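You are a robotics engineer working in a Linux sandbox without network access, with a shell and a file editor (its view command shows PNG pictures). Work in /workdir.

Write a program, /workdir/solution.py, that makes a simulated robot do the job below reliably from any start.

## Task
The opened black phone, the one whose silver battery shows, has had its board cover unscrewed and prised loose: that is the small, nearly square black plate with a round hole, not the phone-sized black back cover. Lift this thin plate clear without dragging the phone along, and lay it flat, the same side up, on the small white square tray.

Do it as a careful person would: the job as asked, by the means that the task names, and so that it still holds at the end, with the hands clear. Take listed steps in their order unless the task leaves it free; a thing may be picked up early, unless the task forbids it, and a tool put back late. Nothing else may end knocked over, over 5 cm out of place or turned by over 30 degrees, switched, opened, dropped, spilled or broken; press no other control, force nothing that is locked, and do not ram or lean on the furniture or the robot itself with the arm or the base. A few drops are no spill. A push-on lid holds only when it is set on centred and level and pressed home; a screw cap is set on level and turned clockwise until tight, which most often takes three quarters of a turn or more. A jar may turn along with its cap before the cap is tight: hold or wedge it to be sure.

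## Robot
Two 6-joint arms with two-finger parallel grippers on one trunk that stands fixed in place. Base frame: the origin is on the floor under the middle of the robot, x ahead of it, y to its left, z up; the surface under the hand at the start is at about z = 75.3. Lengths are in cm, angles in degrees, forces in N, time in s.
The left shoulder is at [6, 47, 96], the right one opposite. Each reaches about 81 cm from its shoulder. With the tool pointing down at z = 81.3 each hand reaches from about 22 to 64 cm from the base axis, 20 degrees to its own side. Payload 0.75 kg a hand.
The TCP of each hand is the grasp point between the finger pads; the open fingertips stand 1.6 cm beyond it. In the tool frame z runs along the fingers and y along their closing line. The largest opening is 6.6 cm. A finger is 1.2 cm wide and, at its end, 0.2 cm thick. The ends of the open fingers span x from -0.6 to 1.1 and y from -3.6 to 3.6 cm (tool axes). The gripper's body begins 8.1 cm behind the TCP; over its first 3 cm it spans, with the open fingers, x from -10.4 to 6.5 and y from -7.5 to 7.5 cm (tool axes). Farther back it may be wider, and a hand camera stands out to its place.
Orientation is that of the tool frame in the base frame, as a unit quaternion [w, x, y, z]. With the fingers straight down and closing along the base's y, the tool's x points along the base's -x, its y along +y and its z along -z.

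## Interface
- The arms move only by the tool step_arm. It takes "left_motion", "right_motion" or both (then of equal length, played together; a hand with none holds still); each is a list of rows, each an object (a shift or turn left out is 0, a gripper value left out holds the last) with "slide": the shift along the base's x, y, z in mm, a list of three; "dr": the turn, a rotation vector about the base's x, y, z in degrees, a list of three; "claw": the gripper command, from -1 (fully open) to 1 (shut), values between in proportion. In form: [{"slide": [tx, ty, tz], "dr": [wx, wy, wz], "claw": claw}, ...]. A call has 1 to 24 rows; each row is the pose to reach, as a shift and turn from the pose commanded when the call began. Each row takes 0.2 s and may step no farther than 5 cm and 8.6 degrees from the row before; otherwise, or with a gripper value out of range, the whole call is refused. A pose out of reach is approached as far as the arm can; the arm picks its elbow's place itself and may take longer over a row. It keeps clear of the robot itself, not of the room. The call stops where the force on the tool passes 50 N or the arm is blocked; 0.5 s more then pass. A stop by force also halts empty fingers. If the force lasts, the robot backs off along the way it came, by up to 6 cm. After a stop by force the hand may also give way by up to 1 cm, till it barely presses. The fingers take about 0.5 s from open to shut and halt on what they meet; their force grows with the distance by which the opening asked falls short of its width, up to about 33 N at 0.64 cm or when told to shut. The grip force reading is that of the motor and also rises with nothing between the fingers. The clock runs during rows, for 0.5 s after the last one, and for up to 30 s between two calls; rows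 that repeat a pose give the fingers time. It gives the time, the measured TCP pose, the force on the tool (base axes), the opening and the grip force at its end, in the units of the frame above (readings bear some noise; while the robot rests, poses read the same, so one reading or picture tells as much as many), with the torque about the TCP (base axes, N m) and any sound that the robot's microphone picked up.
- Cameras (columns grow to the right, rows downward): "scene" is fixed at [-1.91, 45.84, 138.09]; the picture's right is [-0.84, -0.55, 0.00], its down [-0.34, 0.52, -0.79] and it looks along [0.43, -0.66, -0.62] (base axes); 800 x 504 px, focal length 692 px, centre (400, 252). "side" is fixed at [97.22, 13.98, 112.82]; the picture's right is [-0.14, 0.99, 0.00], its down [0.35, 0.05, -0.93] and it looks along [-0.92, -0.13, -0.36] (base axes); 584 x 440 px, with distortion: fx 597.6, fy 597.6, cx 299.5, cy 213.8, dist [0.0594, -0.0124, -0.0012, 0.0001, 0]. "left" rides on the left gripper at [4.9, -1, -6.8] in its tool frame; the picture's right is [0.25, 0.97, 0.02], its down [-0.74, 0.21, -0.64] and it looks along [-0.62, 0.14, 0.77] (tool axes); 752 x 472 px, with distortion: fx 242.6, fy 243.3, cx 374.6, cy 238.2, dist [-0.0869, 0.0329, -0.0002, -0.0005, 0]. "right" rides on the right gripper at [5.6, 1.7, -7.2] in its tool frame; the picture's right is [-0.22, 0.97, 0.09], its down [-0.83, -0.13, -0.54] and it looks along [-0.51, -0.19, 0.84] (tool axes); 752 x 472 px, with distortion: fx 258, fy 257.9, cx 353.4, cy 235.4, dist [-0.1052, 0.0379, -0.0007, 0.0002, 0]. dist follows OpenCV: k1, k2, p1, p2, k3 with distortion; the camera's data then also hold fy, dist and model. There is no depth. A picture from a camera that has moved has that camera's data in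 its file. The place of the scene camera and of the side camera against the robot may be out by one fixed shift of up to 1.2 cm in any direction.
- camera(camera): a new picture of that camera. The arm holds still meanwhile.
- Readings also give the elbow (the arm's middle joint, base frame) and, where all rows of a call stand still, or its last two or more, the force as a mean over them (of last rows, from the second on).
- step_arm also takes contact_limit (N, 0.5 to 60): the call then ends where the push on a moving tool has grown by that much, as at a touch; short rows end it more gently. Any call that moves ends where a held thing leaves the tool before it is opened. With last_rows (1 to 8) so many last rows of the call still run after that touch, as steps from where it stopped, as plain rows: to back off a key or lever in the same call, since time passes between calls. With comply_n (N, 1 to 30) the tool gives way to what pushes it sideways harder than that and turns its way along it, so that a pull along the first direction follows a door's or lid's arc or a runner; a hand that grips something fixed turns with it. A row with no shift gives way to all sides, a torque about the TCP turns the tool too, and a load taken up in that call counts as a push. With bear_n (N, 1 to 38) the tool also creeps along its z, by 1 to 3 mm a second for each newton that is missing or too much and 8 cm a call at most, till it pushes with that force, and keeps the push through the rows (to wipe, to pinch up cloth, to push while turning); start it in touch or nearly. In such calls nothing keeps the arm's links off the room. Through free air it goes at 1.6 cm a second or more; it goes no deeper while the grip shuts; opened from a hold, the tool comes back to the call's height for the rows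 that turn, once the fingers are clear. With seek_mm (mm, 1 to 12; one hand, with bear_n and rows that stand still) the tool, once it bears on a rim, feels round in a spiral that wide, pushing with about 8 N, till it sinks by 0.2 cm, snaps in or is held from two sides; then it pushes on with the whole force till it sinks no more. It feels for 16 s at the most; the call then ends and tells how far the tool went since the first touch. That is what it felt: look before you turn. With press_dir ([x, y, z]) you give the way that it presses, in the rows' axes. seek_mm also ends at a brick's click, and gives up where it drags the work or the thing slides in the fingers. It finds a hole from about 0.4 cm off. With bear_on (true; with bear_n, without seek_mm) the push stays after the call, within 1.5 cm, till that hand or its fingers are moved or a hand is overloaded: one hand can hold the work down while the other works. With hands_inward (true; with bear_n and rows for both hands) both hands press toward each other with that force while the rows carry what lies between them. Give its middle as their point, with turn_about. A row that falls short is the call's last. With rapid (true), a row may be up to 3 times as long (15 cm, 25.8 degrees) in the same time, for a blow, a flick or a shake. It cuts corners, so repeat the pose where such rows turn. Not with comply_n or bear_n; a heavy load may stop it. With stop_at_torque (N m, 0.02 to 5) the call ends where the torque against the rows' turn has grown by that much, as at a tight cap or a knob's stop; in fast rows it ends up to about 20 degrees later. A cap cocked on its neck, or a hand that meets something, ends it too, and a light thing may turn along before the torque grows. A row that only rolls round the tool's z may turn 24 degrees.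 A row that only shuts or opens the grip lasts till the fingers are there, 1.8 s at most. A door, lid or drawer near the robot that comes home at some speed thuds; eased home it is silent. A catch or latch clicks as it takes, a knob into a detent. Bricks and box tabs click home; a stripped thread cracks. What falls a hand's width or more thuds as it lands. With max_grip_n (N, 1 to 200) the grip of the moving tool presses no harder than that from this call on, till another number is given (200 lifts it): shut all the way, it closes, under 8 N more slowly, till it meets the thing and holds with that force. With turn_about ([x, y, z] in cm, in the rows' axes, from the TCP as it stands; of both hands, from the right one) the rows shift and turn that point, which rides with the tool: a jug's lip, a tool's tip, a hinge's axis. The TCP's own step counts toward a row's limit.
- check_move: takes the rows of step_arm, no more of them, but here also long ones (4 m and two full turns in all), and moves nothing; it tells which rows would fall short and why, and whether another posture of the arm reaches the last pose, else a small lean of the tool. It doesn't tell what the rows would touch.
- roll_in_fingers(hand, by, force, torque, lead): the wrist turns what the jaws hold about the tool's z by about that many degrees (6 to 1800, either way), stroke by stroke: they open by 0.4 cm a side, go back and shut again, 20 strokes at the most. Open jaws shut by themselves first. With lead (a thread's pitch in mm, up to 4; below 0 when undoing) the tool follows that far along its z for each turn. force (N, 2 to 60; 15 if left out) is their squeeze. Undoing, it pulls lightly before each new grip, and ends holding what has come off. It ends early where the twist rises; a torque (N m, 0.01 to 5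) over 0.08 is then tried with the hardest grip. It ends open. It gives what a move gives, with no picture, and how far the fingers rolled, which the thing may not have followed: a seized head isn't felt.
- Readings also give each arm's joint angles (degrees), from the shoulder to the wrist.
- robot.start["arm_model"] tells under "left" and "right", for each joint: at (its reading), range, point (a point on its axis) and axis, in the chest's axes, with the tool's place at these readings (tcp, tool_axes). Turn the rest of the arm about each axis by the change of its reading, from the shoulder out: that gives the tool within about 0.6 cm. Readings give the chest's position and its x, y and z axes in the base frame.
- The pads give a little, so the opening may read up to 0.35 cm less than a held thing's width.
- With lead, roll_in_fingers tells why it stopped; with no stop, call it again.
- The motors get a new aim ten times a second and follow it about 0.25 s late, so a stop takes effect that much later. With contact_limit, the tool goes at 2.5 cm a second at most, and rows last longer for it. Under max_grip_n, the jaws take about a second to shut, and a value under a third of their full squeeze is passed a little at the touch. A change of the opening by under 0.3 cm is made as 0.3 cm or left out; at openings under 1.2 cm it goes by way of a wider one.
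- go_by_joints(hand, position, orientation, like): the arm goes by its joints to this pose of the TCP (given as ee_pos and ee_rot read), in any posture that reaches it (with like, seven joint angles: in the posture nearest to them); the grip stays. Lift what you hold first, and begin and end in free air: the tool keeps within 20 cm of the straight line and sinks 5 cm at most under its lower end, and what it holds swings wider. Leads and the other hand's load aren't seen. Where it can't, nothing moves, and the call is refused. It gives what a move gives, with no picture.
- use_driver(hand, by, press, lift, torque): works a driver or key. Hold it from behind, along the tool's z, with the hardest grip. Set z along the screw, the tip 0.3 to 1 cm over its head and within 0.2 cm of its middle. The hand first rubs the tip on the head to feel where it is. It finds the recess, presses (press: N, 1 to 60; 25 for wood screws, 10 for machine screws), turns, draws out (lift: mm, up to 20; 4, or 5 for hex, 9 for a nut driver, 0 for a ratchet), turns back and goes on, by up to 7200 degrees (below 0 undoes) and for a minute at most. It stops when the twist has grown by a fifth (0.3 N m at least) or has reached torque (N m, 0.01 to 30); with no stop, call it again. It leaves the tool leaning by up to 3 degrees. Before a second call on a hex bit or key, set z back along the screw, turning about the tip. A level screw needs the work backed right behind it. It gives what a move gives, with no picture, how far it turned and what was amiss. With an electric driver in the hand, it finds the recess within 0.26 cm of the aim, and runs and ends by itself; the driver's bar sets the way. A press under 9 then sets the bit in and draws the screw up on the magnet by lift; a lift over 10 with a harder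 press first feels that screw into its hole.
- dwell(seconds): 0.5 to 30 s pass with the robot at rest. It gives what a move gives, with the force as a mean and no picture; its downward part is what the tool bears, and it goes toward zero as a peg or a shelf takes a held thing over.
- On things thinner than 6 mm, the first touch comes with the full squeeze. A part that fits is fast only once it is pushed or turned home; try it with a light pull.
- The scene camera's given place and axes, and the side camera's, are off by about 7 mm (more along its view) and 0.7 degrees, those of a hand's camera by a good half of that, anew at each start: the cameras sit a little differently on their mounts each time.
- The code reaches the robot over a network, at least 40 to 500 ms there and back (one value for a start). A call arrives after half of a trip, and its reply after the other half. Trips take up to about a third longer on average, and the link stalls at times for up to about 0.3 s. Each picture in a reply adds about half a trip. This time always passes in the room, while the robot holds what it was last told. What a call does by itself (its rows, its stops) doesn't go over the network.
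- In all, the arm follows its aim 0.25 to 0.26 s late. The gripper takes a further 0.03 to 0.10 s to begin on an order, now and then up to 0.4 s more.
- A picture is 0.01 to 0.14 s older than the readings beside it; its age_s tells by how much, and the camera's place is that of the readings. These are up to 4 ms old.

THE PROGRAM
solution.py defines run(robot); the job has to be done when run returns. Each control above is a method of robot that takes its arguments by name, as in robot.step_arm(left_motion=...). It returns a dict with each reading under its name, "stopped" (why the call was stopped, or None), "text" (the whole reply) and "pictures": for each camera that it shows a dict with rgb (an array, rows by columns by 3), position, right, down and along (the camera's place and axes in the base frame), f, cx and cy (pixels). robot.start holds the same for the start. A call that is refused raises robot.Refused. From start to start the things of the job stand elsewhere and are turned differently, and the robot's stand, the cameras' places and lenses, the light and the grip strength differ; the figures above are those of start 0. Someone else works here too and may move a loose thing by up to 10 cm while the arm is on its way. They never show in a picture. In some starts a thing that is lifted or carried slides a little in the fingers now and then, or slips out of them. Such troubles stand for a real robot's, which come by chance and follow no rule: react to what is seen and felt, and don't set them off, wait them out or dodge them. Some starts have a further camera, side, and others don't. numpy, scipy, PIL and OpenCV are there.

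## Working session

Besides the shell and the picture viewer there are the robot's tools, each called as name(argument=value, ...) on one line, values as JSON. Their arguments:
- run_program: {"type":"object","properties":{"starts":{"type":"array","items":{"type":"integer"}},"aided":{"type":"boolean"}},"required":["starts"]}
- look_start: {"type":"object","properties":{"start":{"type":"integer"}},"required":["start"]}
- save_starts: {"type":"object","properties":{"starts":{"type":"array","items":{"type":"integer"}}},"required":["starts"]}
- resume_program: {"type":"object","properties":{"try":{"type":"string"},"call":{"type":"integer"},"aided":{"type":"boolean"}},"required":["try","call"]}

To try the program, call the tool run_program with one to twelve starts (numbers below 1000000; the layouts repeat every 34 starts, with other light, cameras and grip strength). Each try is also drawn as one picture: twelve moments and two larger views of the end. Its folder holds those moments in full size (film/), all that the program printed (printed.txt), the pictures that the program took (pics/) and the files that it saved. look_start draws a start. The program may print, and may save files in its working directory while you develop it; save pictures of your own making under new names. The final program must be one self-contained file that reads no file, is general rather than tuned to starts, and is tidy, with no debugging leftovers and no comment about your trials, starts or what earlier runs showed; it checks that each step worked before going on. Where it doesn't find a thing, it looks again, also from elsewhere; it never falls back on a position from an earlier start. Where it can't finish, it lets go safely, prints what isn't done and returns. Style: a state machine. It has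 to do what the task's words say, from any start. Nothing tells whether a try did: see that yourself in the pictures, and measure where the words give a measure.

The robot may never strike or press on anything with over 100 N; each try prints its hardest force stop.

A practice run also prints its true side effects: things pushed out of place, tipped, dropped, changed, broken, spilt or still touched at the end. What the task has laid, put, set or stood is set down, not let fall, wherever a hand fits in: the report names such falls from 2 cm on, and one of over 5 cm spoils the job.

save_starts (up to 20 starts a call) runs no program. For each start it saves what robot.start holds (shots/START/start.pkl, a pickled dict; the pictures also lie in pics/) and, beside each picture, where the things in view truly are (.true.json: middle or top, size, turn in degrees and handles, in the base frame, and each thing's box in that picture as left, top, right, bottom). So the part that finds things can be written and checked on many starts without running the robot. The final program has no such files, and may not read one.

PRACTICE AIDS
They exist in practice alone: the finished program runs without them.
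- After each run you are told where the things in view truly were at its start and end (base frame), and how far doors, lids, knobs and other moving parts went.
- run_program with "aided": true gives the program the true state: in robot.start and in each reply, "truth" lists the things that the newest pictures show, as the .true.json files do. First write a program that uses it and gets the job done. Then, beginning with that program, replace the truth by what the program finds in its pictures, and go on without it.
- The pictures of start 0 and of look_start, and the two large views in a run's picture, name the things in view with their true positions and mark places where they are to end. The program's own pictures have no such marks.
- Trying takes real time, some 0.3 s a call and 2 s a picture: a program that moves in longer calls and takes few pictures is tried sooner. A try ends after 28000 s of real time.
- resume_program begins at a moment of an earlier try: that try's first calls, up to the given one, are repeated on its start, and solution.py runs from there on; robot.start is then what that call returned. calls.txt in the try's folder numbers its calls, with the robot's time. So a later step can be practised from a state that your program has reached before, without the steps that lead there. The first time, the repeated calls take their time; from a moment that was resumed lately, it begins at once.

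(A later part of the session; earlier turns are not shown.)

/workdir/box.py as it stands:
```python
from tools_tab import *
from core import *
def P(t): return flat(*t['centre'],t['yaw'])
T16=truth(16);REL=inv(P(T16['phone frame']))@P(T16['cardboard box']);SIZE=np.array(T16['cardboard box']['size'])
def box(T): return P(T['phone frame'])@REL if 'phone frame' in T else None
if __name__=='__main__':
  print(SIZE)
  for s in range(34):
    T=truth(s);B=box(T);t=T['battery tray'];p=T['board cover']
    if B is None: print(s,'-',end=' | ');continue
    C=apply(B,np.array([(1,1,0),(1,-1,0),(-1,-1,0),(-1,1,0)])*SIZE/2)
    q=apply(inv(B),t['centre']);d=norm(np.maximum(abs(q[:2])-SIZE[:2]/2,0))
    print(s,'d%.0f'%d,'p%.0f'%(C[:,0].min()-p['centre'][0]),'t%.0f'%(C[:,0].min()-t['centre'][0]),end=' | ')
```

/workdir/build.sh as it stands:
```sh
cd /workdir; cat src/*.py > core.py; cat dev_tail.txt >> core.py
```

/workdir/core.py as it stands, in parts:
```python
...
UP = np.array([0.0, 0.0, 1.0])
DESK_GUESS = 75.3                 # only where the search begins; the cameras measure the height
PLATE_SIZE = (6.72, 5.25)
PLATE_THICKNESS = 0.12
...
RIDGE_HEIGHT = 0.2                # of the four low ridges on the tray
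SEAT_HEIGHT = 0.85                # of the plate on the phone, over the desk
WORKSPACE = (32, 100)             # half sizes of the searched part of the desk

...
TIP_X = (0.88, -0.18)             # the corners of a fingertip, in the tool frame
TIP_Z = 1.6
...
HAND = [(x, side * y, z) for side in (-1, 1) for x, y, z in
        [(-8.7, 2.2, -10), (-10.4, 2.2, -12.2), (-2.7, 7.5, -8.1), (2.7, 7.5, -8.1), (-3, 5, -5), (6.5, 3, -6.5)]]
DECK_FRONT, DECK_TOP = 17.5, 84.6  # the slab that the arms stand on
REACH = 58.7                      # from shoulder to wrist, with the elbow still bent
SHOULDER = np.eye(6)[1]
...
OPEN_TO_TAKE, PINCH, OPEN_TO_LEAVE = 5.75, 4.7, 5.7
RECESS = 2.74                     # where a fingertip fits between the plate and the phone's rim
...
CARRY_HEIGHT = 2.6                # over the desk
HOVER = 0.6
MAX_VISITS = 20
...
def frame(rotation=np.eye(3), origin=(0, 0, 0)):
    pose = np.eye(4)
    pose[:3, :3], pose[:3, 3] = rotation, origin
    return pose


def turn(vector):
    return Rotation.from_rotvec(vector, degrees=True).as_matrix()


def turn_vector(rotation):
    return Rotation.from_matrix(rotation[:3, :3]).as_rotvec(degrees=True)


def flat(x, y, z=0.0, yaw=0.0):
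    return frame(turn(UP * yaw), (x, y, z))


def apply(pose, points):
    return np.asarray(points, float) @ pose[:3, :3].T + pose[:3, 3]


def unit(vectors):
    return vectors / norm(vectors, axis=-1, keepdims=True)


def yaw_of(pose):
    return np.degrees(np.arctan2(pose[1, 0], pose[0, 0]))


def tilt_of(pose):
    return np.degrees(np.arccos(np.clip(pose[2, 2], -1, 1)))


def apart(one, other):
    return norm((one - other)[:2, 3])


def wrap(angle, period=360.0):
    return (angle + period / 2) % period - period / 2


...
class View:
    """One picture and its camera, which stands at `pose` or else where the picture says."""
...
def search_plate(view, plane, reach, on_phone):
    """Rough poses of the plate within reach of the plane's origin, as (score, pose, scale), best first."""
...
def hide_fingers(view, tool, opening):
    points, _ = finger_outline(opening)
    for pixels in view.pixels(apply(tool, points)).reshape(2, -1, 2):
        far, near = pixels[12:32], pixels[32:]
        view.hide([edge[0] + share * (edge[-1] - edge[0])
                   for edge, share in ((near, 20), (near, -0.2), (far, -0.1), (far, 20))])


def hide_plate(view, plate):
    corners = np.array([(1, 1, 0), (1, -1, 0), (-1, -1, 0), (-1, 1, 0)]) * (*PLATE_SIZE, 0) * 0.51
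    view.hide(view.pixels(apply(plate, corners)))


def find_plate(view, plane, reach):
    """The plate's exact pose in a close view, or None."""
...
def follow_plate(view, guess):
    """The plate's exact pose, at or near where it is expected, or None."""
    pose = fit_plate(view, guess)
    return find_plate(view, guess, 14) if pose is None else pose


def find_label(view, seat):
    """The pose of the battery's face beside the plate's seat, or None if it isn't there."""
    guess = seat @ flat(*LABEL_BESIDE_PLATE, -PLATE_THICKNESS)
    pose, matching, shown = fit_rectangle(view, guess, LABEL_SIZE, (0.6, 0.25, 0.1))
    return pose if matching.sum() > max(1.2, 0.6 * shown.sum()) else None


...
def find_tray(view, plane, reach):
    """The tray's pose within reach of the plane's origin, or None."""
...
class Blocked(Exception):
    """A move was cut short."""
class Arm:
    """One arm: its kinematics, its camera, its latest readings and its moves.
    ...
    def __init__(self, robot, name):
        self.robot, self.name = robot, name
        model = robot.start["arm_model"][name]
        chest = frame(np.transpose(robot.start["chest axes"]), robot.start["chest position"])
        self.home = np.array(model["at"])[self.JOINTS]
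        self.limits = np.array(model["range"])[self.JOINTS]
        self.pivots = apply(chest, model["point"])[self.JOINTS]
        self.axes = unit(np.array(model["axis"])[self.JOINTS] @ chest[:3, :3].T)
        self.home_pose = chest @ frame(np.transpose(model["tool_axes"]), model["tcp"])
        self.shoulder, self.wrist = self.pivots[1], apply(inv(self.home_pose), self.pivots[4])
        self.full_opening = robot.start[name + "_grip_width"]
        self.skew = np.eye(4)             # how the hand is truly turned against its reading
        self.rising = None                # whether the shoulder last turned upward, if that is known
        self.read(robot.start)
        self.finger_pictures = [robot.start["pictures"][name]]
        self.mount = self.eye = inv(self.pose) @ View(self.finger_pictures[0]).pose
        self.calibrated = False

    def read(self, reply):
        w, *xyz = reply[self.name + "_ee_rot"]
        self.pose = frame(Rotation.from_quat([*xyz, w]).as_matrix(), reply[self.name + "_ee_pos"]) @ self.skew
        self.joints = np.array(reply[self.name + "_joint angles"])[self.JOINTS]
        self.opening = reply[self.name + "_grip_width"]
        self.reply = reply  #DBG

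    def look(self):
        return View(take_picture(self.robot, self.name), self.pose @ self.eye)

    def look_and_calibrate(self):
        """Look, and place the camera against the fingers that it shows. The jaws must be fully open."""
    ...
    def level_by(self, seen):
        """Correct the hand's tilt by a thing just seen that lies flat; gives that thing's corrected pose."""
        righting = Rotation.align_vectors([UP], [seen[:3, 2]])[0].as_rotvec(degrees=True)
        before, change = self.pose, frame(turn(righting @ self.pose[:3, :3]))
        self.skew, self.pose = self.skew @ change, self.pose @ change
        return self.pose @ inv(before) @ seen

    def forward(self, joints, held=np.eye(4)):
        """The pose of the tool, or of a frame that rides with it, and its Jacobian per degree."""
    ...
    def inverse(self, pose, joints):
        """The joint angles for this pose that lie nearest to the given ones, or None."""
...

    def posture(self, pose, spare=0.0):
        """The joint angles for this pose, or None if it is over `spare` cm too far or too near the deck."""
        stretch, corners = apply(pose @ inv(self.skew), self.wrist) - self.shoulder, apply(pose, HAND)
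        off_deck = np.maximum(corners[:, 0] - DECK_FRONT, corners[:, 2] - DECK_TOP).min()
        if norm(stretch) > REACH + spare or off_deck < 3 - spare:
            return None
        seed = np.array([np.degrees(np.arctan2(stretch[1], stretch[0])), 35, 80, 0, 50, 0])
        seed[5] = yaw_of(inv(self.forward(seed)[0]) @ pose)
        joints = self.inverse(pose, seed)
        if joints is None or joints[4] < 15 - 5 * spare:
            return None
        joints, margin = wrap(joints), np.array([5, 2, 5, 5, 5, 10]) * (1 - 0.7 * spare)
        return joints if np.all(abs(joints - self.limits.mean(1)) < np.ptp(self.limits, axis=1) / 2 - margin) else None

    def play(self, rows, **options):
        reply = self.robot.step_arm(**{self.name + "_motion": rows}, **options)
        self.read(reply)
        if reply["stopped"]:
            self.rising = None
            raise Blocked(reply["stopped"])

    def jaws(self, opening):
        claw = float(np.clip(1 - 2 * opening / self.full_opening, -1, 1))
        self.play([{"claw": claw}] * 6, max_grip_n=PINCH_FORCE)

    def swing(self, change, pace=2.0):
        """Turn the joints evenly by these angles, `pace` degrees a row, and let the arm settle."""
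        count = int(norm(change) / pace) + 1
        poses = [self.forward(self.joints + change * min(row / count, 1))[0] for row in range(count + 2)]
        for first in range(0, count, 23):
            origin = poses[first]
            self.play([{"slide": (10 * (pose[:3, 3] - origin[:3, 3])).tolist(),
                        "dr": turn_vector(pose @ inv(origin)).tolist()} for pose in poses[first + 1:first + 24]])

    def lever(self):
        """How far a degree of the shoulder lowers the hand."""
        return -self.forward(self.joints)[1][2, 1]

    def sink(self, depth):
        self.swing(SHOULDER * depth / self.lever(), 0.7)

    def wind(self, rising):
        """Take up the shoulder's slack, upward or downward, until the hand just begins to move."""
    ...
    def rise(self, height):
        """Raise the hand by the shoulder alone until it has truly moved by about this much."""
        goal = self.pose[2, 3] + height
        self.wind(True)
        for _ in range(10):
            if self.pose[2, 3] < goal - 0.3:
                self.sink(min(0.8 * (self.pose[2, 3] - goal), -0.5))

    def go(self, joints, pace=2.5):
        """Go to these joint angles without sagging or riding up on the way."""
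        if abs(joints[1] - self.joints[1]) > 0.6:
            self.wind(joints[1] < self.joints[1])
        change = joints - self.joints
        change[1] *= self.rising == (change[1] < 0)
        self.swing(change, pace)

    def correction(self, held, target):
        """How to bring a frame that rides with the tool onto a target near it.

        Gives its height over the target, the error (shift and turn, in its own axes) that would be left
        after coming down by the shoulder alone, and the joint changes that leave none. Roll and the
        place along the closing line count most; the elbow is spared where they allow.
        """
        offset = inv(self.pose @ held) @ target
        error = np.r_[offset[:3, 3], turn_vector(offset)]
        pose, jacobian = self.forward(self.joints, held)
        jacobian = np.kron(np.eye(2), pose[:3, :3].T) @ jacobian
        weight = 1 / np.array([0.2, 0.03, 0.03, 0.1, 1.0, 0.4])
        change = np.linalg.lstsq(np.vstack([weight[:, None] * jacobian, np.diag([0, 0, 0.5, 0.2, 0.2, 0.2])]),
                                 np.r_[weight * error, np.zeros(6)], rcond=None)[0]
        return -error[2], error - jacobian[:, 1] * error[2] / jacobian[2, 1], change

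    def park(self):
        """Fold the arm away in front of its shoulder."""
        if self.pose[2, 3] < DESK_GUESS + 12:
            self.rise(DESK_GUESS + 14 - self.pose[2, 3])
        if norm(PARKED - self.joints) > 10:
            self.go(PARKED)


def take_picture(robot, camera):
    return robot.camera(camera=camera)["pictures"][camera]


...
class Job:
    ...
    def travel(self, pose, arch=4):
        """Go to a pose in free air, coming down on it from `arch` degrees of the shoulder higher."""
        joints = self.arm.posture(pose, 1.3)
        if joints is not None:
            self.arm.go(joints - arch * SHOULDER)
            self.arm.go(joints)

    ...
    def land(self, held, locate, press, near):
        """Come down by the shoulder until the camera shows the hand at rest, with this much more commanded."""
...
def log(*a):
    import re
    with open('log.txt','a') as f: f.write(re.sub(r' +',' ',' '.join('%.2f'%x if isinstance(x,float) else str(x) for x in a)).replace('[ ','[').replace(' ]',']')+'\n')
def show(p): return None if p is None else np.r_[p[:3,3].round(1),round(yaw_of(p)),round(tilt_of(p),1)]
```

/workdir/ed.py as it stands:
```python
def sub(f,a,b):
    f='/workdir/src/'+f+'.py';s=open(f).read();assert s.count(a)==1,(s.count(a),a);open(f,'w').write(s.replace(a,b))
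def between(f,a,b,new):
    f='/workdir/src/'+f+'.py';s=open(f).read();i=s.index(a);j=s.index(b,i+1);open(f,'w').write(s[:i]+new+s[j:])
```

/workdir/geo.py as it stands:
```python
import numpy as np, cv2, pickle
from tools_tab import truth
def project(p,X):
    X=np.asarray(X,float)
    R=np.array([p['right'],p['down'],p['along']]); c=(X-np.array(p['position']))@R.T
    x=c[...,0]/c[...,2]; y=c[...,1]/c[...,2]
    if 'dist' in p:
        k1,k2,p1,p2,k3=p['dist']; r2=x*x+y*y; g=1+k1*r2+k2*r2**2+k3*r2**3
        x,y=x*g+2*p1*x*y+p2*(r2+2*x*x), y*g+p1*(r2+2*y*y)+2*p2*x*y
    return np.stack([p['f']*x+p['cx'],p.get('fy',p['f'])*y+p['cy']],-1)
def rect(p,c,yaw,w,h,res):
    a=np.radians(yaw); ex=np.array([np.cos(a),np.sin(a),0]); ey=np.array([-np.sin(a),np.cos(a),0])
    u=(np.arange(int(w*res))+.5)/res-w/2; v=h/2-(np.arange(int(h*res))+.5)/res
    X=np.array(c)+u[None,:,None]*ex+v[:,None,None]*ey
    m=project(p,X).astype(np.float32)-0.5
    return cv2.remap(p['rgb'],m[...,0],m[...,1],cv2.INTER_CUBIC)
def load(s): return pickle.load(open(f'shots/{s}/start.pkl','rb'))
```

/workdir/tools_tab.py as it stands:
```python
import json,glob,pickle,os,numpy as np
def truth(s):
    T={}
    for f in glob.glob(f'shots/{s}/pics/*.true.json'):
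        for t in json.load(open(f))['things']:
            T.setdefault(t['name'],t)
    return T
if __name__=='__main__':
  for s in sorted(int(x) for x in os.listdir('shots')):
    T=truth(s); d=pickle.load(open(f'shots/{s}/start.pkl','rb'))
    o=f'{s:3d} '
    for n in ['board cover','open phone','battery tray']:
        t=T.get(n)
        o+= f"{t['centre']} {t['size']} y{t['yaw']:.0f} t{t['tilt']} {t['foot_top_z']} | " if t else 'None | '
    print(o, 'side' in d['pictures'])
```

```bash
cd /workdir && cat > src/e_plan.py <<'EOF'


# ---------------------------------------------------------------- planning

class Grip:
    """A way to pinch the plate: from which end, and with how much lean away from the camera."""

    def __init__(self, end, lean):
        self.end, self.lean = end, lean
        rotation = turn(UP * end) @ np.diag([1.0, -1, -1]) @ turn((0, lean, 0))
        lowest = (np.interp(lean, (-6, 6), TIP_X), 0, TIP_Z)
        self.tool = frame(rotation, -rotation @ lowest - PLATE_THICKNESS * UP)   # in the plate's frame

    def lookout(self):
        """The tool's pose, in the plate's frame, from which the camera has the plate in plain view."""
        return Grip(self.end, max(self.lean, 25)).tool @ flat(2.5, 0, -10)


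Laying = collections.namedtuple("Laying", "cost plate on_tray")


class Desk:
    """What is known of the desk, and the plans that follow from it."""

    def __init__(self, arms):
        self.arms = arms
        self.height = DESK_GUESS
        self.tray = None
        self.seat = None                  # where the plate lies or lay on the phone
        self.bumps = []                   # tool poses in which the hand met something
        self.rests = 0                    # how often the plate was laid down on the way

    def hazard(self, tool):
        """The cost of reaching low over the back of the desk, where other things stand, or of a bump again."""
        corners = apply(tool, HAND)
        behind = corners[:, 0] - max(self.seat[0, 3] + 8, self.tray[0, 3] + 1)
        aside = norm((corners - apply(tool, (0, 0, TIP_Z)))[:, :2], axis=1) - 7.5
        depth = np.min([behind, aside, 2 * (self.height + CLUTTER_HEIGHT - corners[:, 2])], axis=0).max()
        again = any(apart(tool, bump) < 5 and norm(turn_vector(tool @ inv(bump))) < 25 for bump in self.bumps)
        return 4 * max(depth, 0) + 20 * again

    def resting_places(self):
        """Bare places between phone and tray where the plate can lie for a new grip, as (cost, pose)."""
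        tray = self.tray[:3, 3]
        shoulder = min((arm.shoulder for arm in self.arms), key=lambda point: norm(point - tray))
        for along, distance in itertools.product((0, 4, 8), range(11, 30, 3)):
            way = apply(self.seat, (0, -along, 0)) - tray
            place = tray + distance * unit(way)
            if distance < norm(way) and abs(apply(inv(self.seat), place)[0]) > 8.5:
                bearing = np.degrees(np.arctan2(*(shoulder - place)[1::-1]))
                yield 5 + distance / 5 + along / 8, flat(*place[:2], self.height, bearing)

    def plan_laying(self, arm, grip, joints, limit=np.inf):
        """The best way to lay the plate down that costs less than the limit, or None.

        On the tray the plate is to span the low ridges, best square to them: down between them the
        fingers would have no room to open. Where the grip serves the tray badly, the desk comes first.
        """
        places = [(0, self.tray)] + [(cost + 20 * self.rests, pose) for cost, pose in self.resting_places()]
        best = None
        for (cost, place), skew, end in itertools.product(places, (0, 20, -20, 40, -40, 60, -60), (0, 180)):
            plate = place @ flat(0, 0, RIDGE_HEIGHT + PLATE_THICKNESS, skew + end)
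            cost += (skew != 0) + abs(skew) / 40
            if cost < limit:
                excess, there = arm.reach(plate @ grip.tool)
                if excess < 1:
                    twist = (there - joints) @ (-1, 0, 0, 0.7, 0, 1)
                    cost += self.hazard(plate @ grip.tool) + 0.7 * max(excess + 2, 0) ** 2 + (twist / 100) ** 2
                    if cost < limit:
                        limit, best = cost, Laying(cost, plate, place is self.tray)
        return best

    def plan_taking(self, plate, favourite):
        """The arm and grip that serve best for both taking and laying, or None."""
        best, limit = None, np.inf
        for lean, arm, end in itertools.product(range(0, 46, 3), self.arms, (0, 180)):
            grip = Grip(end, lean)
            cost = (lean / 15) ** 2 + 3 * ((arm, end) != favourite) + self.hazard(plate @ grip.tool)
            if cost < limit:
                excess, joints = arm.reach(plate @ grip.tool)
                if excess < 0.7 and arm.posture(plate @ grip.lookout()) is not None:
                    cost += 6 * max(excess, 0)
                    laying = self.plan_laying(arm, grip, joints, limit - cost)
                    if laying:
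                        best, limit = (arm, grip), cost + laying.cost
        return best
EOF
cat > /tmp/e3.py <<'EOF'
from ed import *
between('d_arm','    def posture(self','    def play','''    def reach(self, pose):
        """By about how many cm this pose lies beyond easy reach, and its joint angles (or None).

        A stretched elbow, a straight wrist, a joint near its limit and the deck near the hand all count.
        """
        stretch, corners = apply(pose @ inv(self.skew), self.wrist) - self.shoulder, apply(pose, HAND)
        off_deck = np.maximum(corners[:, 0] - DECK_FRONT, corners[:, 2] - DECK_TOP).min()
        excess = max(norm(stretch) - REACH, 3 - off_deck)
        if excess > 1.3:
            return excess, None
        seed = np.array([np.degrees(np.arctan2(stretch[1], stretch[0])), 35, 80, 0, 50, 0])
        seed[5] = yaw_of(inv(self.forward(seed)[0]) @ pose)
        joints = self.inverse(pose, seed)
        if joints is None:
            return np.inf, None
        joints, margin = wrap(joints), np.array([5, 2, 5, 5, 5, 10])
        room = np.ptp(self.limits, axis=1) / 2 - abs(joints - self.limits.mean(1))
        return max(excess, (15 - joints[4]) / 5, *(1 - room / margin) / 0.7), joints

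    def posture(self, pose):
        """The joint angles for this pose, or None if it is out of reach."""
        excess, joints = self.reach(pose)
        return joints if excess < 1.3 else None

''')
sub('d_arm','''        count = int(norm(change) / pace) + 1
''','''        count, shoulder = int(norm(change) / pace) + 1, self.joints[1]
''')
sub('d_arm','''poses[first + 1:first + 24]])
''','''poses[first + 1:first + 24]])
        if change[1]:
            stalled = self.rising is False and change[1] > 0 and self.joints[1] - shoulder < 0.4 * change[1]
            self.strain = stalled * (self.strain + shoulder + change[1] - self.joints[1])
            if self.strain * self.lever() > 1.5:
                raise Blocked("the hand bears on something")
''')
sub('d_arm','''        self.read(robot.start)
''','''        self.strain = 0.0                 # how far it has been told to go on down without following
        self.read(robot.start)
''')
sub('d_arm','''        self.read(reply)
''','''        self.read(reply)
        if norm(reply[self.name + "_contact_force"]) > 18: log("force", reply[self.name + "_contact_force"], self.pose[2, 3])  #DBG
''')
sub('a_head','''WORKSPACE =''','''CLUTTER_HEIGHT = 10.0             # of what may stand at the back of the desk
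WORKSPACE =''')
EOF
PYTHONPATH=. python3 /tmp/e3.py
cat > src/f_job.py <<'EOF'


# ---------------------------------------------------------------- the job

class GiveUp(Exception):
    """The job can't be finished."""


class LostSight(Exception):
    """The thing that the hand holds or steers for isn't where it was."""


class Job:
    """A state machine: each state is a method that does one step, checks it and returns the next state.

    survey -> approach -> touch -> pinch -> lift -> carry -> set_down -> release -> inspect -> withdraw

    Where one grip doesn't serve both places, carry leads by way of rest to a new approach.
    Any trouble leads to back_off, which finds the step to go on with.
    """

    def __init__(self, robot):
        self.robot = robot
        self.arms = [Arm(robot, name) for name in ("right", "left")]
        self.fixed_cameras = [name for name in ("scene", "side") if name in robot.start["pictures"]]
        self.desk = Desk(self.arms)
        self.arm = self.grip = None
        self.plate = None                 # where it was last seen
        self.held = None                  # its pose in the tool frame, while it is held
        self.laid = None                  # how it is to lie, in the tray's frame
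        self.searched = []                # places where a close look didn't find it
        self.on_phone = True
        self.roll = 0.45                  # the finger on the battery is to touch first; misses adjust this
        self.visits = collections.Counter()

    def run(self):
        state = self.survey
        try:
            while state:
                self.visits[state] += 1
                log("==", state.__name__, max(a.reply["clock"] for a in self.arms))  #DBG
                if self.visits[state] > MAX_VISITS:
                    raise GiveUp(f"the step '{state.__name__}' came up too often")
                try:
                    state = state()
                except (Blocked, LostSight) as trouble:
                    log("trouble", repr(trouble))  #DBG
                    if isinstance(trouble, Blocked) and self.arm and (self.held is None or self.gripping()):
                        self.desk.bumps.append(self.arm.pose)
                    state = self.back_off
            print("Done: the board cover lies flat on the tray.")
        except (GiveUp, self.robot.Refused) as reason:
            self.let_go()
            print(f"Not done: the board cover isn't known to lie flat on the tray; {reason}.")

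    # ------------------------------------------------------------ states

    def survey(self):
        """Find plate and tray from afar."""
        desk, best, plate = self.desk, 0.75, None
        top = flat(*WORKSPACE_MIDDLE, desk.height)
        for view in self.wide_views():
            tray = find_tray(view, top, WORKSPACE) if desk.tray is None else None
            if tray is not None:
                desk.tray = flat(*tray[:2, 3], desk.height, yaw_of(tray))
            for on_phone in {self.on_phone, False}:
                for score, pose, _ in search_plate(view, top @ flat(0, 0, 0.5), WORKSPACE, on_phone):
                    score -= 0.1 * (on_phone != self.on_phone)
                    if score > best and all(apart(pose, place) > 3 for place in self.searched):
                        best, plate = score, pose
            log("survey", show(plate), best, show(desk.tray), find_tray.info)  #DBG
            if best > 0.9 and desk.tray is not None:
                break
        if plate is None or desk.tray is None:
            raise GiveUp(f"no camera shows the {'board cover' if plate is None else 'tray'}")
        self.plate = plate
        return self.approach

    def approach(self):
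        """Bring the hand that serves best over the plate, and see the plate from there."""
        self.arm, self.grip = arm, grip = self.choose_grip()
        for other in self.arms:
            if other is not arm:
                other.park()
        if arm.opening < arm.full_opening - 0.1:
            arm.jaws(arm.full_opening)
        for shift in ((0, 0, 0), (0, 0, 5), (4, 0, 5), (-4, 0, 5)):
            arm.travel(self.plate @ flat(*shift) @ grip.lookout())
            view = arm.look_and_calibrate()
            seen = find_plate(view, self.plate, 18)
            log("seen", show(seen))  #DBG
            if seen is not None and arm.calibrated:
                break
        else:
            self.searched += [self.plate] if seen is None else []
            arm.park()
            return self.survey
        expected, self.plate = self.plate, arm.level_by(seen)
        view.pose = arm.pose @ arm.eye
        if self.lies_on_tray(view):
            return self.withdraw
        chosen, better = self.choose_grip()
        if apart(self.plate, expected) > 4 or (chosen, better.end) != (arm, grip.end):
            return self.approach
        self.grip = better
        return self.touch

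    def touch(self):
        """Set the fingertips down, level, on either side of the plate."""
        arm, held = self.arm, inv(self.grip.tool)

        def locate():
            seen = follow_plate(arm.look(), self.plate)
            if seen is None or apart(seen, self.plate) > 2.5:
                raise LostSight
            self.plate = arm.level_by(seen)
            return self.plate @ frame(turn((self.roll, 0, 0)), (0, self.on_phone * (RECESS - arm.opening / 2), 0))

        if abs(arm.opening - OPEN_TO_TAKE) > 0.2:
            arm.jaws(OPEN_TO_TAKE)
        if (arm.pose @ held - self.plate)[2, 3] > 4:
            arm.go(arm.posture(self.plate @ self.grip.tool) - SHOULDER * 3 / arm.lever())
        miss = arm.land(held, locate, (0.5, 0.06, 1, 0.25, 3, 1.2), 0.6)
        astride = abs(miss[1]) < (0.11 if self.on_phone else 0.2)
        return self.pinch if astride and abs(miss[3]) < 0.5 else self.back_off

    def pinch(self):
        """Close on the plate's edges. If a finger rides over it instead, roll that finger lower next time."""
        arm = self.arm
        arm.jaws(PINCH)
        seen = follow_plate(arm.look(), self.plate)
        if seen is None:
            raise LostSight
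        self.plate, offset = seen, inv(arm.pose @ inv(self.grip.tool)) @ seen
        log("pinch", arm.opening, arm.reply[arm.name + "_grip_force"], offset[:3, 3], turn_vector(offset))  #DBG
        self.note_seat()
        if self.gripping():
            self.held = inv(self.grip.tool)
            return self.lift
        self.roll = np.clip(self.roll - 0.6 * np.sign(offset[1, 3]) * (abs(offset[1, 3]) > 0.1), -1.8, 1.8)
        return self.back_off

    def lift(self):
        """Lift the plate clear, and see that it came and that the phone stayed."""
        self.arm.rise(self.desk.height + CARRY_HEIGHT - self.plate[2, 3])
        view = self.look_past_plate()
        if self.on_phone:
            label = find_label(view, self.desk.seat)
            log("label", show(label), show(self.plate))  #DBG
            if label is not None and self.plate[2, 3] - label[2, 3] < 0.6:
                self.put_down()
                return self.back_off
            self.on_phone = False
        return self.carry

    def carry(self):
        """Take the plate on in short stages, level and low over the desk, with a look before each."""
        arm, desk = self.arm, self.desk
        for _ in range(40):
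            self.look_for_tray()
            laying = desk.plan_laying(arm, self.grip, arm.joints)
            if laying is None:
                return self.rest
            goal = self.at_carrying_height(arm.posture(laying.plate @ self.grip.tool))
            stages = max(apart(arm.pose, arm.forward(goal)[0]) / 4, norm(goal - arm.joints) / 25)
            log("carry", show(arm.pose @ self.held), arm.opening, laying.cost, laying.on_tray)  #DBG
            if stages < 0.4:
                self.laid = inv(desk.tray) @ laying.plate
                return self.set_down if laying.on_tray else self.rest
            arm.go(self.at_carrying_height(arm.joints + (goal - arm.joints) / np.ceil(stages)), 2.0)
        raise GiveUp("the arm doesn't get to the tray")

    def rest(self):
        """Lay the plate on the desk, to take it anew with a grip that serves the tray."""
        self.desk.rests += 1
        self.put_down()
        self.arm.rise(3)
        if self.desk.rests > 3:
            raise GiveUp("no grip serves the tray")
        return self.approach

    def set_down(self):
        """Steer the plate over the middle of the tray and lower it until it rests.

        The plate may hide the tray for part of the way down; then the last sighting holds.
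        """
        desk = self.desk

        def locate():
            seen = find_tray(self.look_past_plate(), desk.tray, 14)
            log("tray", show(seen), find_tray.info)  #DBG
            if seen is not None:
                shift, twist = apart(seen, desk.tray), wrap(yaw_of(seen) - yaw_of(desk.tray), 180)
                desk.tray = flat(*seen[:3, 3], yaw_of(desk.tray) + twist)
                if shift > 3 or abs(twist) > 15:
                    raise LostSight
            return desk.tray @ self.laid

        self.arm.land(self.held, locate, (0.2, 0.2, 1, 1.5, 2.5, 2), 0.3)
        return self.release

    def release(self):
        """Open the fingers a little, draw them up, and see that nothing came along."""
        arm, self.held = self.arm, None
        for opening in (OPEN_TO_LEAVE, OPEN_TO_LEAVE - 0.3, OPEN_TO_LEAVE + 0.3):
            arm.jaws(opening)
            arm.rise(1.5)
            seen = follow_plate(arm.look(), self.plate)
            if seen is None or (arm.pose - seen @ self.grip.tool)[2, 3] > 0.3:
                return self.inspect
            arm.lower()
        raise GiveUp("it doesn't come off the fingers")

    def inspect(self):
        """See from above that the plate lies flat on the tray; if not, it is taken up again."""
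        self.arm.rise(5)
        view = self.arm.look()
        seen = follow_plate(view, self.plate)
        if seen is not None:
            self.plate = seen
            if self.lies_on_tray(view):
                return self.withdraw
        if self.visits[self.release] > 3:
            raise GiveUp("after several layings it isn't seen in the tray's middle")
        return self.approach

    def withdraw(self):
        """Take the hand well away."""
        self.arm.rise(8)
        return None

    def back_off(self):
        """After a miss, a slip, a stop or a loss of sight: get clear, and go on from what the hand then holds."""
        arm, desk = self.arm, self.desk
        if len(desk.bumps) > 3:
            raise GiveUp("the hand keeps meeting something")
        if arm is None:
            return self.survey
        if self.held is not None and self.gripping():
            arm.rise(desk.height + CARRY_HEIGHT - (arm.pose @ self.held)[2, 3])
            return self.carry
        self.held = None
        arm.jaws(OPEN_TO_TAKE)
        arm.rise(max(desk.height + 4.2 - arm.pose[2, 3], 1))
        seen = find_plate(arm.look(), flat(*arm.pose[:2, 3], desk.height + 0.5), 18)
        log("seen", show(seen))  #DBG
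        if seen is None:
            self.plate = flat(*self.plate[:2, 3], desk.height + 0.5, yaw_of(self.plate))
            return self.approach
        self.plate, tool = seen, seen @ self.grip.tool
        if apart(seen, desk.tray) < 1.5:
            return self.inspect
        beneath = apart(tool, arm.pose) < 2.5 and norm(turn_vector(tool @ inv(arm.pose))) < 12
        return self.touch if beneath and arm.reach(tool)[0] < 1 and desk.hazard(tool) < 4 else self.approach

    # ------------------------------------------------------------ seeing

    def wide_views(self):
        """Ever more views of the desk: as things stand, with the arms folded away, then from the hands."""
        for name in self.fixed_cameras[:1]:
            yield View(take_picture(self.robot, name))
        for arm in self.arms:
            arm.park()
        for name in self.fixed_cameras:
            yield View(take_picture(self.robot, name))
        for arm, inward in zip(self.arms, (1, -1)):
            for bearing in (55, 15, -30):
                arm.go(np.array([inward * bearing, 15, 70, 0, 80, 0]))
                yield arm.look()
            arm.park()

    def look_past_plate(self):
        """Look, make sure of the plate in the fingers, and give the view with both blanked out."""
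        arm = self.arm
        view = arm.look()
        seen = follow_plate(view, arm.pose @ self.held)
        if seen is None or not self.gripping():
            raise LostSight
        offset = inv(arm.pose @ self.held) @ seen
        log("in hand", (self.grip.tool @ inv(arm.pose) @ seen)[:3, 3], turn_vector(self.grip.tool @ inv(arm.pose) @ seen), arm.opening, arm.reply["clock"])  #DBG
        self.held[:] = self.held @ flat(*offset[:2, 3], 0, yaw_of(offset))
        self.plate = seen
        hide_fingers(view, arm.pose, arm.opening)
        hide_plate(view, seen)
        return view

    def look_for_tray(self):
        """With the plate in hand, see where the tray stands now. The fixed cameras tell only of a large shift."""
        desk = self.desk
        last = flat(*desk.tray[:2, 3], desk.height + 0.1, yaw_of(desk.tray))
        for name in (None, *self.fixed_cameras):
            seen = find_tray(View(take_picture(self.robot, name)) if name else self.look_past_plate(), last, 14)
            log("tray by", name, show(seen), find_tray.info)  #DBG
            if seen is not None:
                close = not name and apart(seen, self.plate) < 10
                if not name or apart(seen, last) > 4:
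                    desk.tray = flat(*seen[:2, 3], (seen if close else last)[2, 3], yaw_of(seen))
                return

    def lies_on_tray(self, view):
        """Whether this view shows the plate lying flat about the middle of the tray."""
        hide_fingers(view, self.arm.pose, self.arm.opening)
        hide_plate(view, self.plate)
        tray = find_tray(view, self.desk.tray, 14)
        if tray is None:
            return False
        self.desk.tray = flat(*tray[:3, 3], yaw_of(tray))
        if apart(self.plate, tray) < 3: log("final", (inv(tray) @ self.plate)[:3, 3], turn_vector(inv(tray) @ self.plate))  #DBG
        return apart(self.plate, tray) < 1 and tilt_of(inv(tray) @ self.plate) < 5

    def gripping(self):
        return PINCH + 0.25 < self.arm.opening < PLATE_SIZE[1] + 0.2

    def note_seat(self):
        if self.on_phone:
            self.desk.seat, self.desk.height = self.plate, self.plate[2, 3] - SEAT_HEIGHT

    # ------------------------------------------------------------ handling

    def choose_grip(self):
        self.note_seat()
        choice = self.desk.plan_taking(self.plate, self.grip and (self.arm, self.grip.end))
        if choice is None:
            raise GiveUp("the arms don't reach from the board cover to the tray")
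        log("grip", choice[0].name, choice[1].end, choice[1].lean)  #DBG
        return choice

    def put_down(self):
        """Set the plate down where it is."""
        self.arm.lower()
        self.plate, self.held = self.arm.pose @ self.held, None
        self.arm.jaws(OPEN_TO_LEAVE)

    def let_go(self):
        """Leave everything lying and take the hand away."""
        if self.held is not None:
            with contextlib.suppress(Blocked, self.robot.Refused):
                self.put_down()
        for _ in range(3 if self.arm else 0):
            with contextlib.suppress(Blocked, self.robot.Refused):
                self.arm.rise(10)
                break


def run(robot):
    Job(robot).run()
EOF
cat > /tmp/e4.py <<'EOF'
from ed import *
sub('a_head','WORKSPACE = (32, 100)             # half sizes of the searched part of the desk','WORKSPACE_MIDDLE = (42, 0)\nWORKSPACE = (32, 100)             # half sizes of the searched part of the desk')
sub('d_arm','''    def correction(self''','''    def travel(self, pose):
        """Go to a pose in free air, if it is in reach, coming down on it from a little higher."""
        joints = self.posture(pose)
        if joints is not None:
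            self.go(joints - 4 * SHOULDER)
            self.go(joints)

    def correction(self''')
sub('d_arm','''    def park(self):''','''    def land(self, held, locate, tolerance, press):
        """Steer by the camera until a frame on the tool rests on its target; gives the error left.

        The hand is corrected just over the target until it would land within the tolerance. Then the
        shoulder alone takes it down, and on by `press` cm (less with a short lever) after the touch.
        """
        gap, pressed, sinking, step = np.inf, 0, False, 0.35
        for attempt in range(40):
            self.wind(False)
            before, (gap, miss, change) = gap, self.correction(held, locate())
            log("land" if sinking else "hover", gap, miss[[0, 1, 3, 4, 5]], self.reply[self.name + "_contact_force"][2])  #DBG
            pressed = pressed + step if sinking and before - gap < 0.08 else 0
            if pressed >= (press * min(self.lever(), 1) ** 2 if gap < 0.25 else 1.0):
                return miss
            on_course = np.all(abs(miss) < np.array(tolerance) * max(1 + 0.5 * sinking, attempt / 12))
            sinking = (on_course and gap < HOVER + 0.4) or (sinking and gap < 0.25)
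            room = change[1] * self.lever()
            if sinking:
                self.sink(step)
            elif room < 0.15:
                self.rise(HOVER + 0.6 - room)
            else:
                change[1] = 0.8 * max(room - HOVER, 0) / self.lever()
                self.swing(change, 1.0)
        raise Blocked("the hand doesn't settle")

    def lower(self):
        """Lower the hand where it is until the readings show it at rest."""
        with contextlib.suppress(Blocked):
            self.wind(False)
            for _ in range(30):
                self.sink(0.4)
                if self.strain * self.lever() > 0.45:
                    break

    def park(self):''')
EOF
PYTHONPATH=. python3 /tmp/e4.py; sh build.sh
cat > t5.py <<'EOF'
from geo import *
from core import *
from box import box,SIZE
import time,sys
H=np.array(HAND);D=np.array([a+(b-a)*t for a,b in [(H[0],H[1]),(H[0],H[6]),(H[1],H[7]),(H[2],H[3]),(H[8],H[9]),(H[2],H[8]),(H[5],H[11]),(H[4],H[2]),(H[10],H[8])] for t in np.linspace(0,1,6)])
def clear(tool,B):
    if B is None: return 99
    q=abs(apply(inv(B)@tool,D))-SIZE/2
    return (norm(np.maximum(q,0),axis=1)+np.minimum(q.max(1),0)).min()
def sim(s,dp=(0,0,0),dt=(0,0,0)):
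    S=load(s);T=truth(s);B=box(T)
    class R: start=S
    arms=[Arm(R,h) for h in('right','left')];P,Y=[flat(*np.add(T[k]['centre'],(*d[:2],0)),T[k]['yaw']+d[2]) for k,d in(('board cover',dp),('battery tray',dt))]
    q=apply(inv(P),Y[:3,3])
    if abs(q[0])<9 or Y[0,3]<22 or P[0,3]<22 or (B is not None and norm(np.maximum(abs(apply(inv(B),Y[:3,3]))-SIZE/2,0)[:2])<6): return None
    d=Desk(arms);d.tray=Y;d.seat=P;d.height=Y[2,3]-.1;o='';cl=99;fav=None
    for leg in range(3):
        r=d.plan_taking(P,fav)
        if r is None: return o+' NONE',-9
        a,g=r;fav=(a,g.end);L=d.plan_laying(a,g,a.posture(P@g.tool));cl=min(cl,clear(P@g.tool,B),clear(L.plate@g.tool,B))
        o+=f' {a.name[0]}{g.end},{g.lean} c{L.cost:.1f}'
        if L.on_tray: return o,cl
        P=L.plate;d.rests+=1
    return o+' LOOP',-9
if __name__=='__main__':
  for s in range(34):
    t=time.time();o,c=sim(s);print(s,o,'cl%.1f'%c,'%.1fs'%(time.time()-t),end=' | ')
EOF
python3 t5.py
```

```text
0  r0,12 c7.2 cl15.4 0.3s | 1  l0,0 c0.4 cl99.0 0.1s | 2  r0,12 c0.7 cl14.6 0.1s | 3  r0,24 c0.1 cl9.4 0.2s | 4  l0,21 c2.8 cl17.6 0.4s | 5  r0,18 c5.6 cl8.0 0.4s | 6  l0,0 c0.9 cl12.3 0.1s | 7  l180,0 c9.2 l180,0 c29.0 l180,0 c49.0 LOOP cl-9.0 1.0s | 8  l180,18 c1.5 cl19.1 0.3s | 9  l180,3 c0.8 cl21.2 0.1s | 10  l0,12 c6.7 cl15.7 0.5s | 11  r0,0 c0.0 cl1.7 0.0s | 12  r0,21 c0.2 cl6.8 0.2s | 13  r0,3 c1.5 cl5.6 0.1s | 14  r0,15 c2.0 cl22.1 0.1s | 15  r0,0 c0.0 cl9.1 0.0s | 16  r0,0 c0.2 cl5.9 0.0s | 17  l0,3 c8.5 l180,0 c29.2 l180,42 c13.1 cl14.1 0.9s | 18  l180,21 c2.9 cl13.4 0.3s | 19  l180,3 c0.1 cl99.0 0.1s | 20  r0,27 c3.2 cl10.5 0.6s | 21  r0,30 c6.0 cl12.1 0.4s | 22  l0,3 c0.8 cl99.0 0.1s | 23  r0,0 c0.2 cl7.3 0.1s | 24  r0,9 c4.2 cl10.0 0.3s | 25  l180,12 c2.0 cl28.1 0.2s | 26  r0,24 c1.9 cl15.0 0.3s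 | 27  r0,0 c0.0 cl4.1 0.0s | 28  r0,18 c5.4 cl12.8 0.3s | 29  l180,30 c3.4 cl25.0 0.3s | 30  r0,9 c0.4 cl21.8 0.2s | 31  r0,36 c2.0 cl12.6 0.2s | 32  r0,0 c0.8 cl24.5 0.1s | 33  l180,21 c2.0 cl24.5 0.2s | 
```

```bash
cd /workdir && cat > /tmp/d.py <<'EOF'
from t5 import *
for s in (7,17):
    S=load(s);T=truth(s)
    class R: start=S
    arms=[Arm(R,h) for h in('right','left')];P,Y=[flat(*T[k]['centre'],T[k]['yaw']) for k in('board cover','battery tray')]
    d=Desk(arms);d.tray=Y;d.seat=P;d.height=Y[2,3]-.1
    a,g=d.plan_taking(P,None);L=d.plan_laying(a,g,a.posture(P@g.tool));print(show(L.plate))
    for e in (0,180):
      for l in (0,12):
        g=Grip(e,l);print(e,l,arms[0].reach(L.plate@g.tool),arms[0].reach(L.plate@g.lookout()))
print(arms[0].limits)
EOF
PYTHONPATH=. python3 /tmp/d.py
```

```text
Traceback (most recent call last):
  File "/tmp/d.py", line 1, in <module>
    from t5 import *
  File "/workdir/t5.py", line 1, in <module>
    from geo import *
  File "/workdir/geo.py", line 1, in <module>
    import numpy as np, cv2, pickle
ModuleNotFoundError: No module named 'cv2'
```

```bash
cd /workdir && cp /tmp/d.py d.py && python3 d.py
```

```text
[39.2  2.5 75.6 56.   0. ]
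0 0 (np.float64(2.1368720294511183), array([ 56.17,  65.58,  35.77,   0.  ,  78.6 , 179.96])) (np.float64(2.1376434168613843), array([ 56.17,  33.18,  81.65,  -0.  ,  40.12, 179.96]))
0 12 (np.float64(2.137225377891615), array([ 56.17,  54.1 ,  59.73,  -0.  ,  54.12, 179.96])) (np.float64(2.1376434168613843), array([ 56.17,  33.18,  81.65,  -0.  ,  40.12, 179.96]))
180 0 (np.float64(1.2160029351622725), array([56.17, 69.2 , 28.49,  0.  , 82.34, -0.04])) (np.float64(12.373898378858684), None)
180 12 (np.float64(5.168529734677428), None) (np.float64(12.373898378858684), None)
[36.5  0.5 76.  57.   0. ]
0 0 (np.float64(2.1361442436356293), array([ 57.35,  55.38,  55.46,  -0.  ,  69.11, 179.95])) (np.float64(2.1360376723165553), array([ 57.35,  27.48,  90.82,   0.  ,  36.65, 179.95]))
0 12 (np.float64(2.136060476527437), array([ 57.35,  47.35,  72.44,  -0.  ,  48.15, 179.95])) (np.float64(2.1360376723165553), array([ 57.35,  27.48,  90.82,   0.  ,  36.65, 179.95]))
180 0 (np.float64(-1.8577557863688483), array([57.34, 57.22, 51.77, -0.  , 71.05, -0.05])) (np.float64(9.376972538203972), None)
180 12 (np.float64(2.092929389615499), None) (np.float64(9.376972538203972), None)
[[-175.  175.]
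 [-104.   70.]
 [   2.  178.]
 [-175.  175.]
 [-105.  126.]
 [-175.  175.]]
```

```bash
cd /workdir && cat > e.py <<'EOF'
from ed import *
between('e_plan','    def lookout','Laying =','''    def lookout(self, arm, plate):
        """Joint angles from which the hand's camera has a plate at this pose in plain view, or None."""
        for lean in (25, 12, 0):
            joints = arm.posture(plate @ Grip(self.end, max(self.lean, lean)).tool @ flat(2.5, 0, -10))
            if joints is not None:
                return joints
        return None


''')
between('e_plan','    def resting_places','    def plan_taking','''    def layings(self):
        """The ways in which the plate may be laid down.

        On the tray it is to span the low ridges, best square to them: down between them the fingers
        would have no room to open. For a new grip it may first lie on the bare desk between phone and
        tray, turned so that the arm on the tray's side takes it easily.
        """
        for skew, end in itertools.product((0, 20, -20, 40, -40, 60, -60), (0, 180)):
            plate = self.tray @ flat(0, 0, RIDGE_HEIGHT + PLATE_THICKNESS, skew + end)
            yield Laying((skew != 0) + abs(skew) / 40, plate, True)
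        tray = self.tray[:3, 3]
        shoulder = min((arm.shoulder for arm in self.arms), key=lambda point: norm(point - tray))
        for distance, along in itertools.product(range(11, 30, 3), (0, 4, 8)):
            way = apply(self.seat, (0, -along, 0)) - tray
            place = tray + distance * unit(way)
            if distance < norm(way) and abs(apply(inv(self.seat), place)[0]) > 8.5:
                bearing = np.degrees(np.arctan2(shoulder[1] - place[1], shoulder[0] - place[0]))
                for skew, end in itertools.product((35, -35, 60, -60, 90), (0, 180)):
                    cost = 4 + 20 * self.rests + distance / 5 + along / 8 + abs(skew) / 35
                    yield Laying(cost, flat(*place[:2], self.height + PLATE_THICKNESS, bearing + skew + end), False)

    def plan_laying(self, arm, grip, joints, limit=np.inf):
        """The best laying for this grip, from these joint angles, that costs less than the limit, or None."""
        best = None
        for cost, plate, on_tray in self.layings():
            if cost < limit:
                excess, there = arm.reach(plate @ grip.tool)
                if excess < 1:
                    twist = (there - joints) @ (-1, 0, 0, 0.7, 0, 1)
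                    cost += self.hazard(plate @ grip.tool) + 0.7 * max(excess + 2, 0) ** 2 + (twist / 100) ** 2
                    if cost < limit:
                        limit, best = cost, Laying(cost, plate, on_tray)
        return best

''')
sub('e_plan','arm.posture(plate @ grip.lookout()) is not None','grip.lookout(arm, plate) is not None')
between('d_arm','    def travel(self','    def correction','')
sub('f_job','''            arm.travel(self.plate @ flat(*shift) @ grip.lookout())
''','''            lookout = grip.lookout(arm, self.plate @ flat(*shift))
            if lookout is not None:
                arm.go(lookout - 4 * SHOULDER)
                arm.go(lookout)
''')
sub('f_job','''    def put_down(self):''','''    def at_carrying_height(self, joints):
        """The joint angles near the given ones that hold the plate level at carrying height."""
        plate = self.arm.forward(joints, self.held)[0]
        level = flat(*plate[:2, 3], self.desk.height + CARRY_HEIGHT, yaw_of(plate))
        exact = self.arm.inverse(level @ inv(self.held), joints)
        return joints if exact is None else exact

    def put_down(self):''')
EOF
python3 e.py; sh build.sh; python3 t5.py
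cat > t9.py <<'EOF'
from t5 import *
rng=np.random.default_rng(int(sys.argv[1]));n=0;rel=0
for k in range(170):
    s=k%34;a=rng.uniform(0,6.28);r=rng.uniform(5,10);d=(r*np.cos(a),r*np.sin(a),rng.uniform(-25,25));w=['dp','dt'][rng.integers(2)]
    o=sim(s,**{w:d})
    if o is None: continue
    n+=1;rel+=o[0].count('c')>1
    if o[1]<1: print(s,w,np.round(d),o[0],round(o[1],1))
print(n,rel)
EOF
echo; python3 t9.py 0 & python3 t9.py 1; wait
```

```text
0  l0,21 c5.3 cl19.7 0.3s | 1  l0,0 c0.4 cl99.0 0.1s | 2  r0,12 c0.7 cl14.6 0.2s | 3  r0,24 c0.1 cl9.4 0.3s | 4  l0,21 c2.8 cl17.6 0.5s | 5  r0,18 c5.6 cl8.0 0.6s | 6  l0,0 c0.9 cl12.3 0.1s | 7  l180,0 c9.0 r0,3 c1.7 cl3.0 0.8s | 8  l180,18 c1.5 cl19.1 0.3s | 9  l180,3 c0.8 cl21.2 0.1s | 10  l0,12 c6.7 cl15.7 0.6s | 11  r0,0 c0.0 cl1.7 0.0s | 12  r0,21 c0.2 cl6.8 0.2s | 13  r0,3 c1.5 cl5.6 0.1s | 14  r0,15 c2.0 cl22.1 0.1s | 15  r180,0 c0.0 cl11.6 0.1s | 16  r180,0 c0.2 cl7.6 0.1s | 17  l0,0 c8.9 r0,0 c0.0 cl7.4 0.9s | 18  l180,21 c2.9 cl13.4 0.3s | 19  l180,3 c0.1 cl99.0 0.1s | 20  r0,27 c3.2 cl10.5 0.9s | 21  r0,30 c6.0 cl12.1 0.6s | 22  l0,3 c0.8 cl99.0 0.1s | 23  r0,0 c0.2 cl7.3 0.1s | 24  r0,9 c4.2 cl10.0 0.3s | 25  l180,12 c2.0 cl28.1 0.3s | 26  r0,24 c1.9 cl15.0 0.3s | 27  r0,0 c0.0 cl4.1 0.0s | 28  r0,18 c5.4 cl12.8 0.4s | 29  l180,30 c3.4 cl25.0 0.3s | 30  r0,9 c0.4 cl21.8 0.3s | 31  r0,36 c2.0 cl12.6 0.2s | 32  r0,0 c0.8 cl24.5 0.1s | 33  l180,21 c2.0 cl24.5 0.2s | 
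12 dp [-6. -4. -5.]  NONE -9
20 dp [-7. -7. -3.]  NONE -9
27 dt [ 6. -2. 24.]  r0,0 c0.1 0.7
4 dp [-6. -2. -4.]  NONE -9
12 dp [-9. -0. 21.]  NONE -9
26 dp [ -5.   9. -15.]  NONE -9
10 dp [-3. -9. 16.]  NONE -9
17 dt [ 6. -5. -7.]  l180,0 c9.6 r180,0 c0.8 -0.1
1 dp [-5.  6.  1.]  NONE -9
12 dp [ -6.  -0. -10.]  NONE -9
27 dp [-6.  1. -7.]  NONE -9
151 11
7 dt [ -1.  -8. -11.]  l180,0 c10.2 r180,0 c0.3 0.6
11 dp [ 8.  3. 18.]  r0,15 c0.0 0.2
27 dp [-5.  3.  7.]  NONE -9
28 dp [-6.  6.  8.]  NONE -9
7 dp [ -9.  -0. -10.]  NONE -9
11 dp [ 1.  9. -5.]  r0,33 c1.6 -0.1
20 dp [-7. -6.  7.]  NONE -9
23 dp [-6. -3. 15.]  NONE -9
4 dp [ -8.   4. -17.]  NONE -9
6 dp [-6.  4. 19.]  NONE -9
18 dp [-7. -2. -0.]  NONE -9
19 dp [-9. -4. -2.]  NONE -9
23 dp [  6.   2. -18.]  r0,33 c0.5 0.2
23 dp [  6.   4. -18.]  r0,36 c0.5 -0.1
4 dp [ -6.   7. -15.]  NONE -9
12 dp [-6.  4. -1.]  NONE -9
21 dp [  7.  -5. -16.]  r0,27 c1.7 -0.5
26 dp [ -7.  -2. -15.]  NONE -9
145 12
```

```bash
cd /workdir && cat > e.py <<'EOF'
from ed import *
sub('d_arm','max(norm(stretch) - REACH, 3 - off_deck)','max(norm(stretch) - REACH, np.interp(off_deck, (0, 0.5, 3, 5), (2, 0.6, 0, -2)))')
sub('e_plan','''                    cost += self.hazard(plate @ grip.tool) + 0.7 * max(excess + 2, 0) ** 2 + (twist / 100) ** 2
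''','''                    cost += self.hazard(plate @ grip.tool) + (twist / 100) ** 2
                    cost += np.interp(excess, (-2, -1, 0, 1), (0, 0.7, 3, 16))
''')
sub('e_plan','cost += 6 * max(excess, 0)','cost += 15 * max(excess, 0)')
EOF
python3 e.py; sh build.sh; cp core.py solution.py; python3 t9.py 0 | tail -5
```

```text
27 dt [ 6. -2. 24.]  r0,0 c0.1 0.7
12 dp [-9. -0. 21.]  NONE -9
17 dt [ 6. -5. -7.]  l180,0 c9.6 r180,0 c0.8 -0.1
151 14
```

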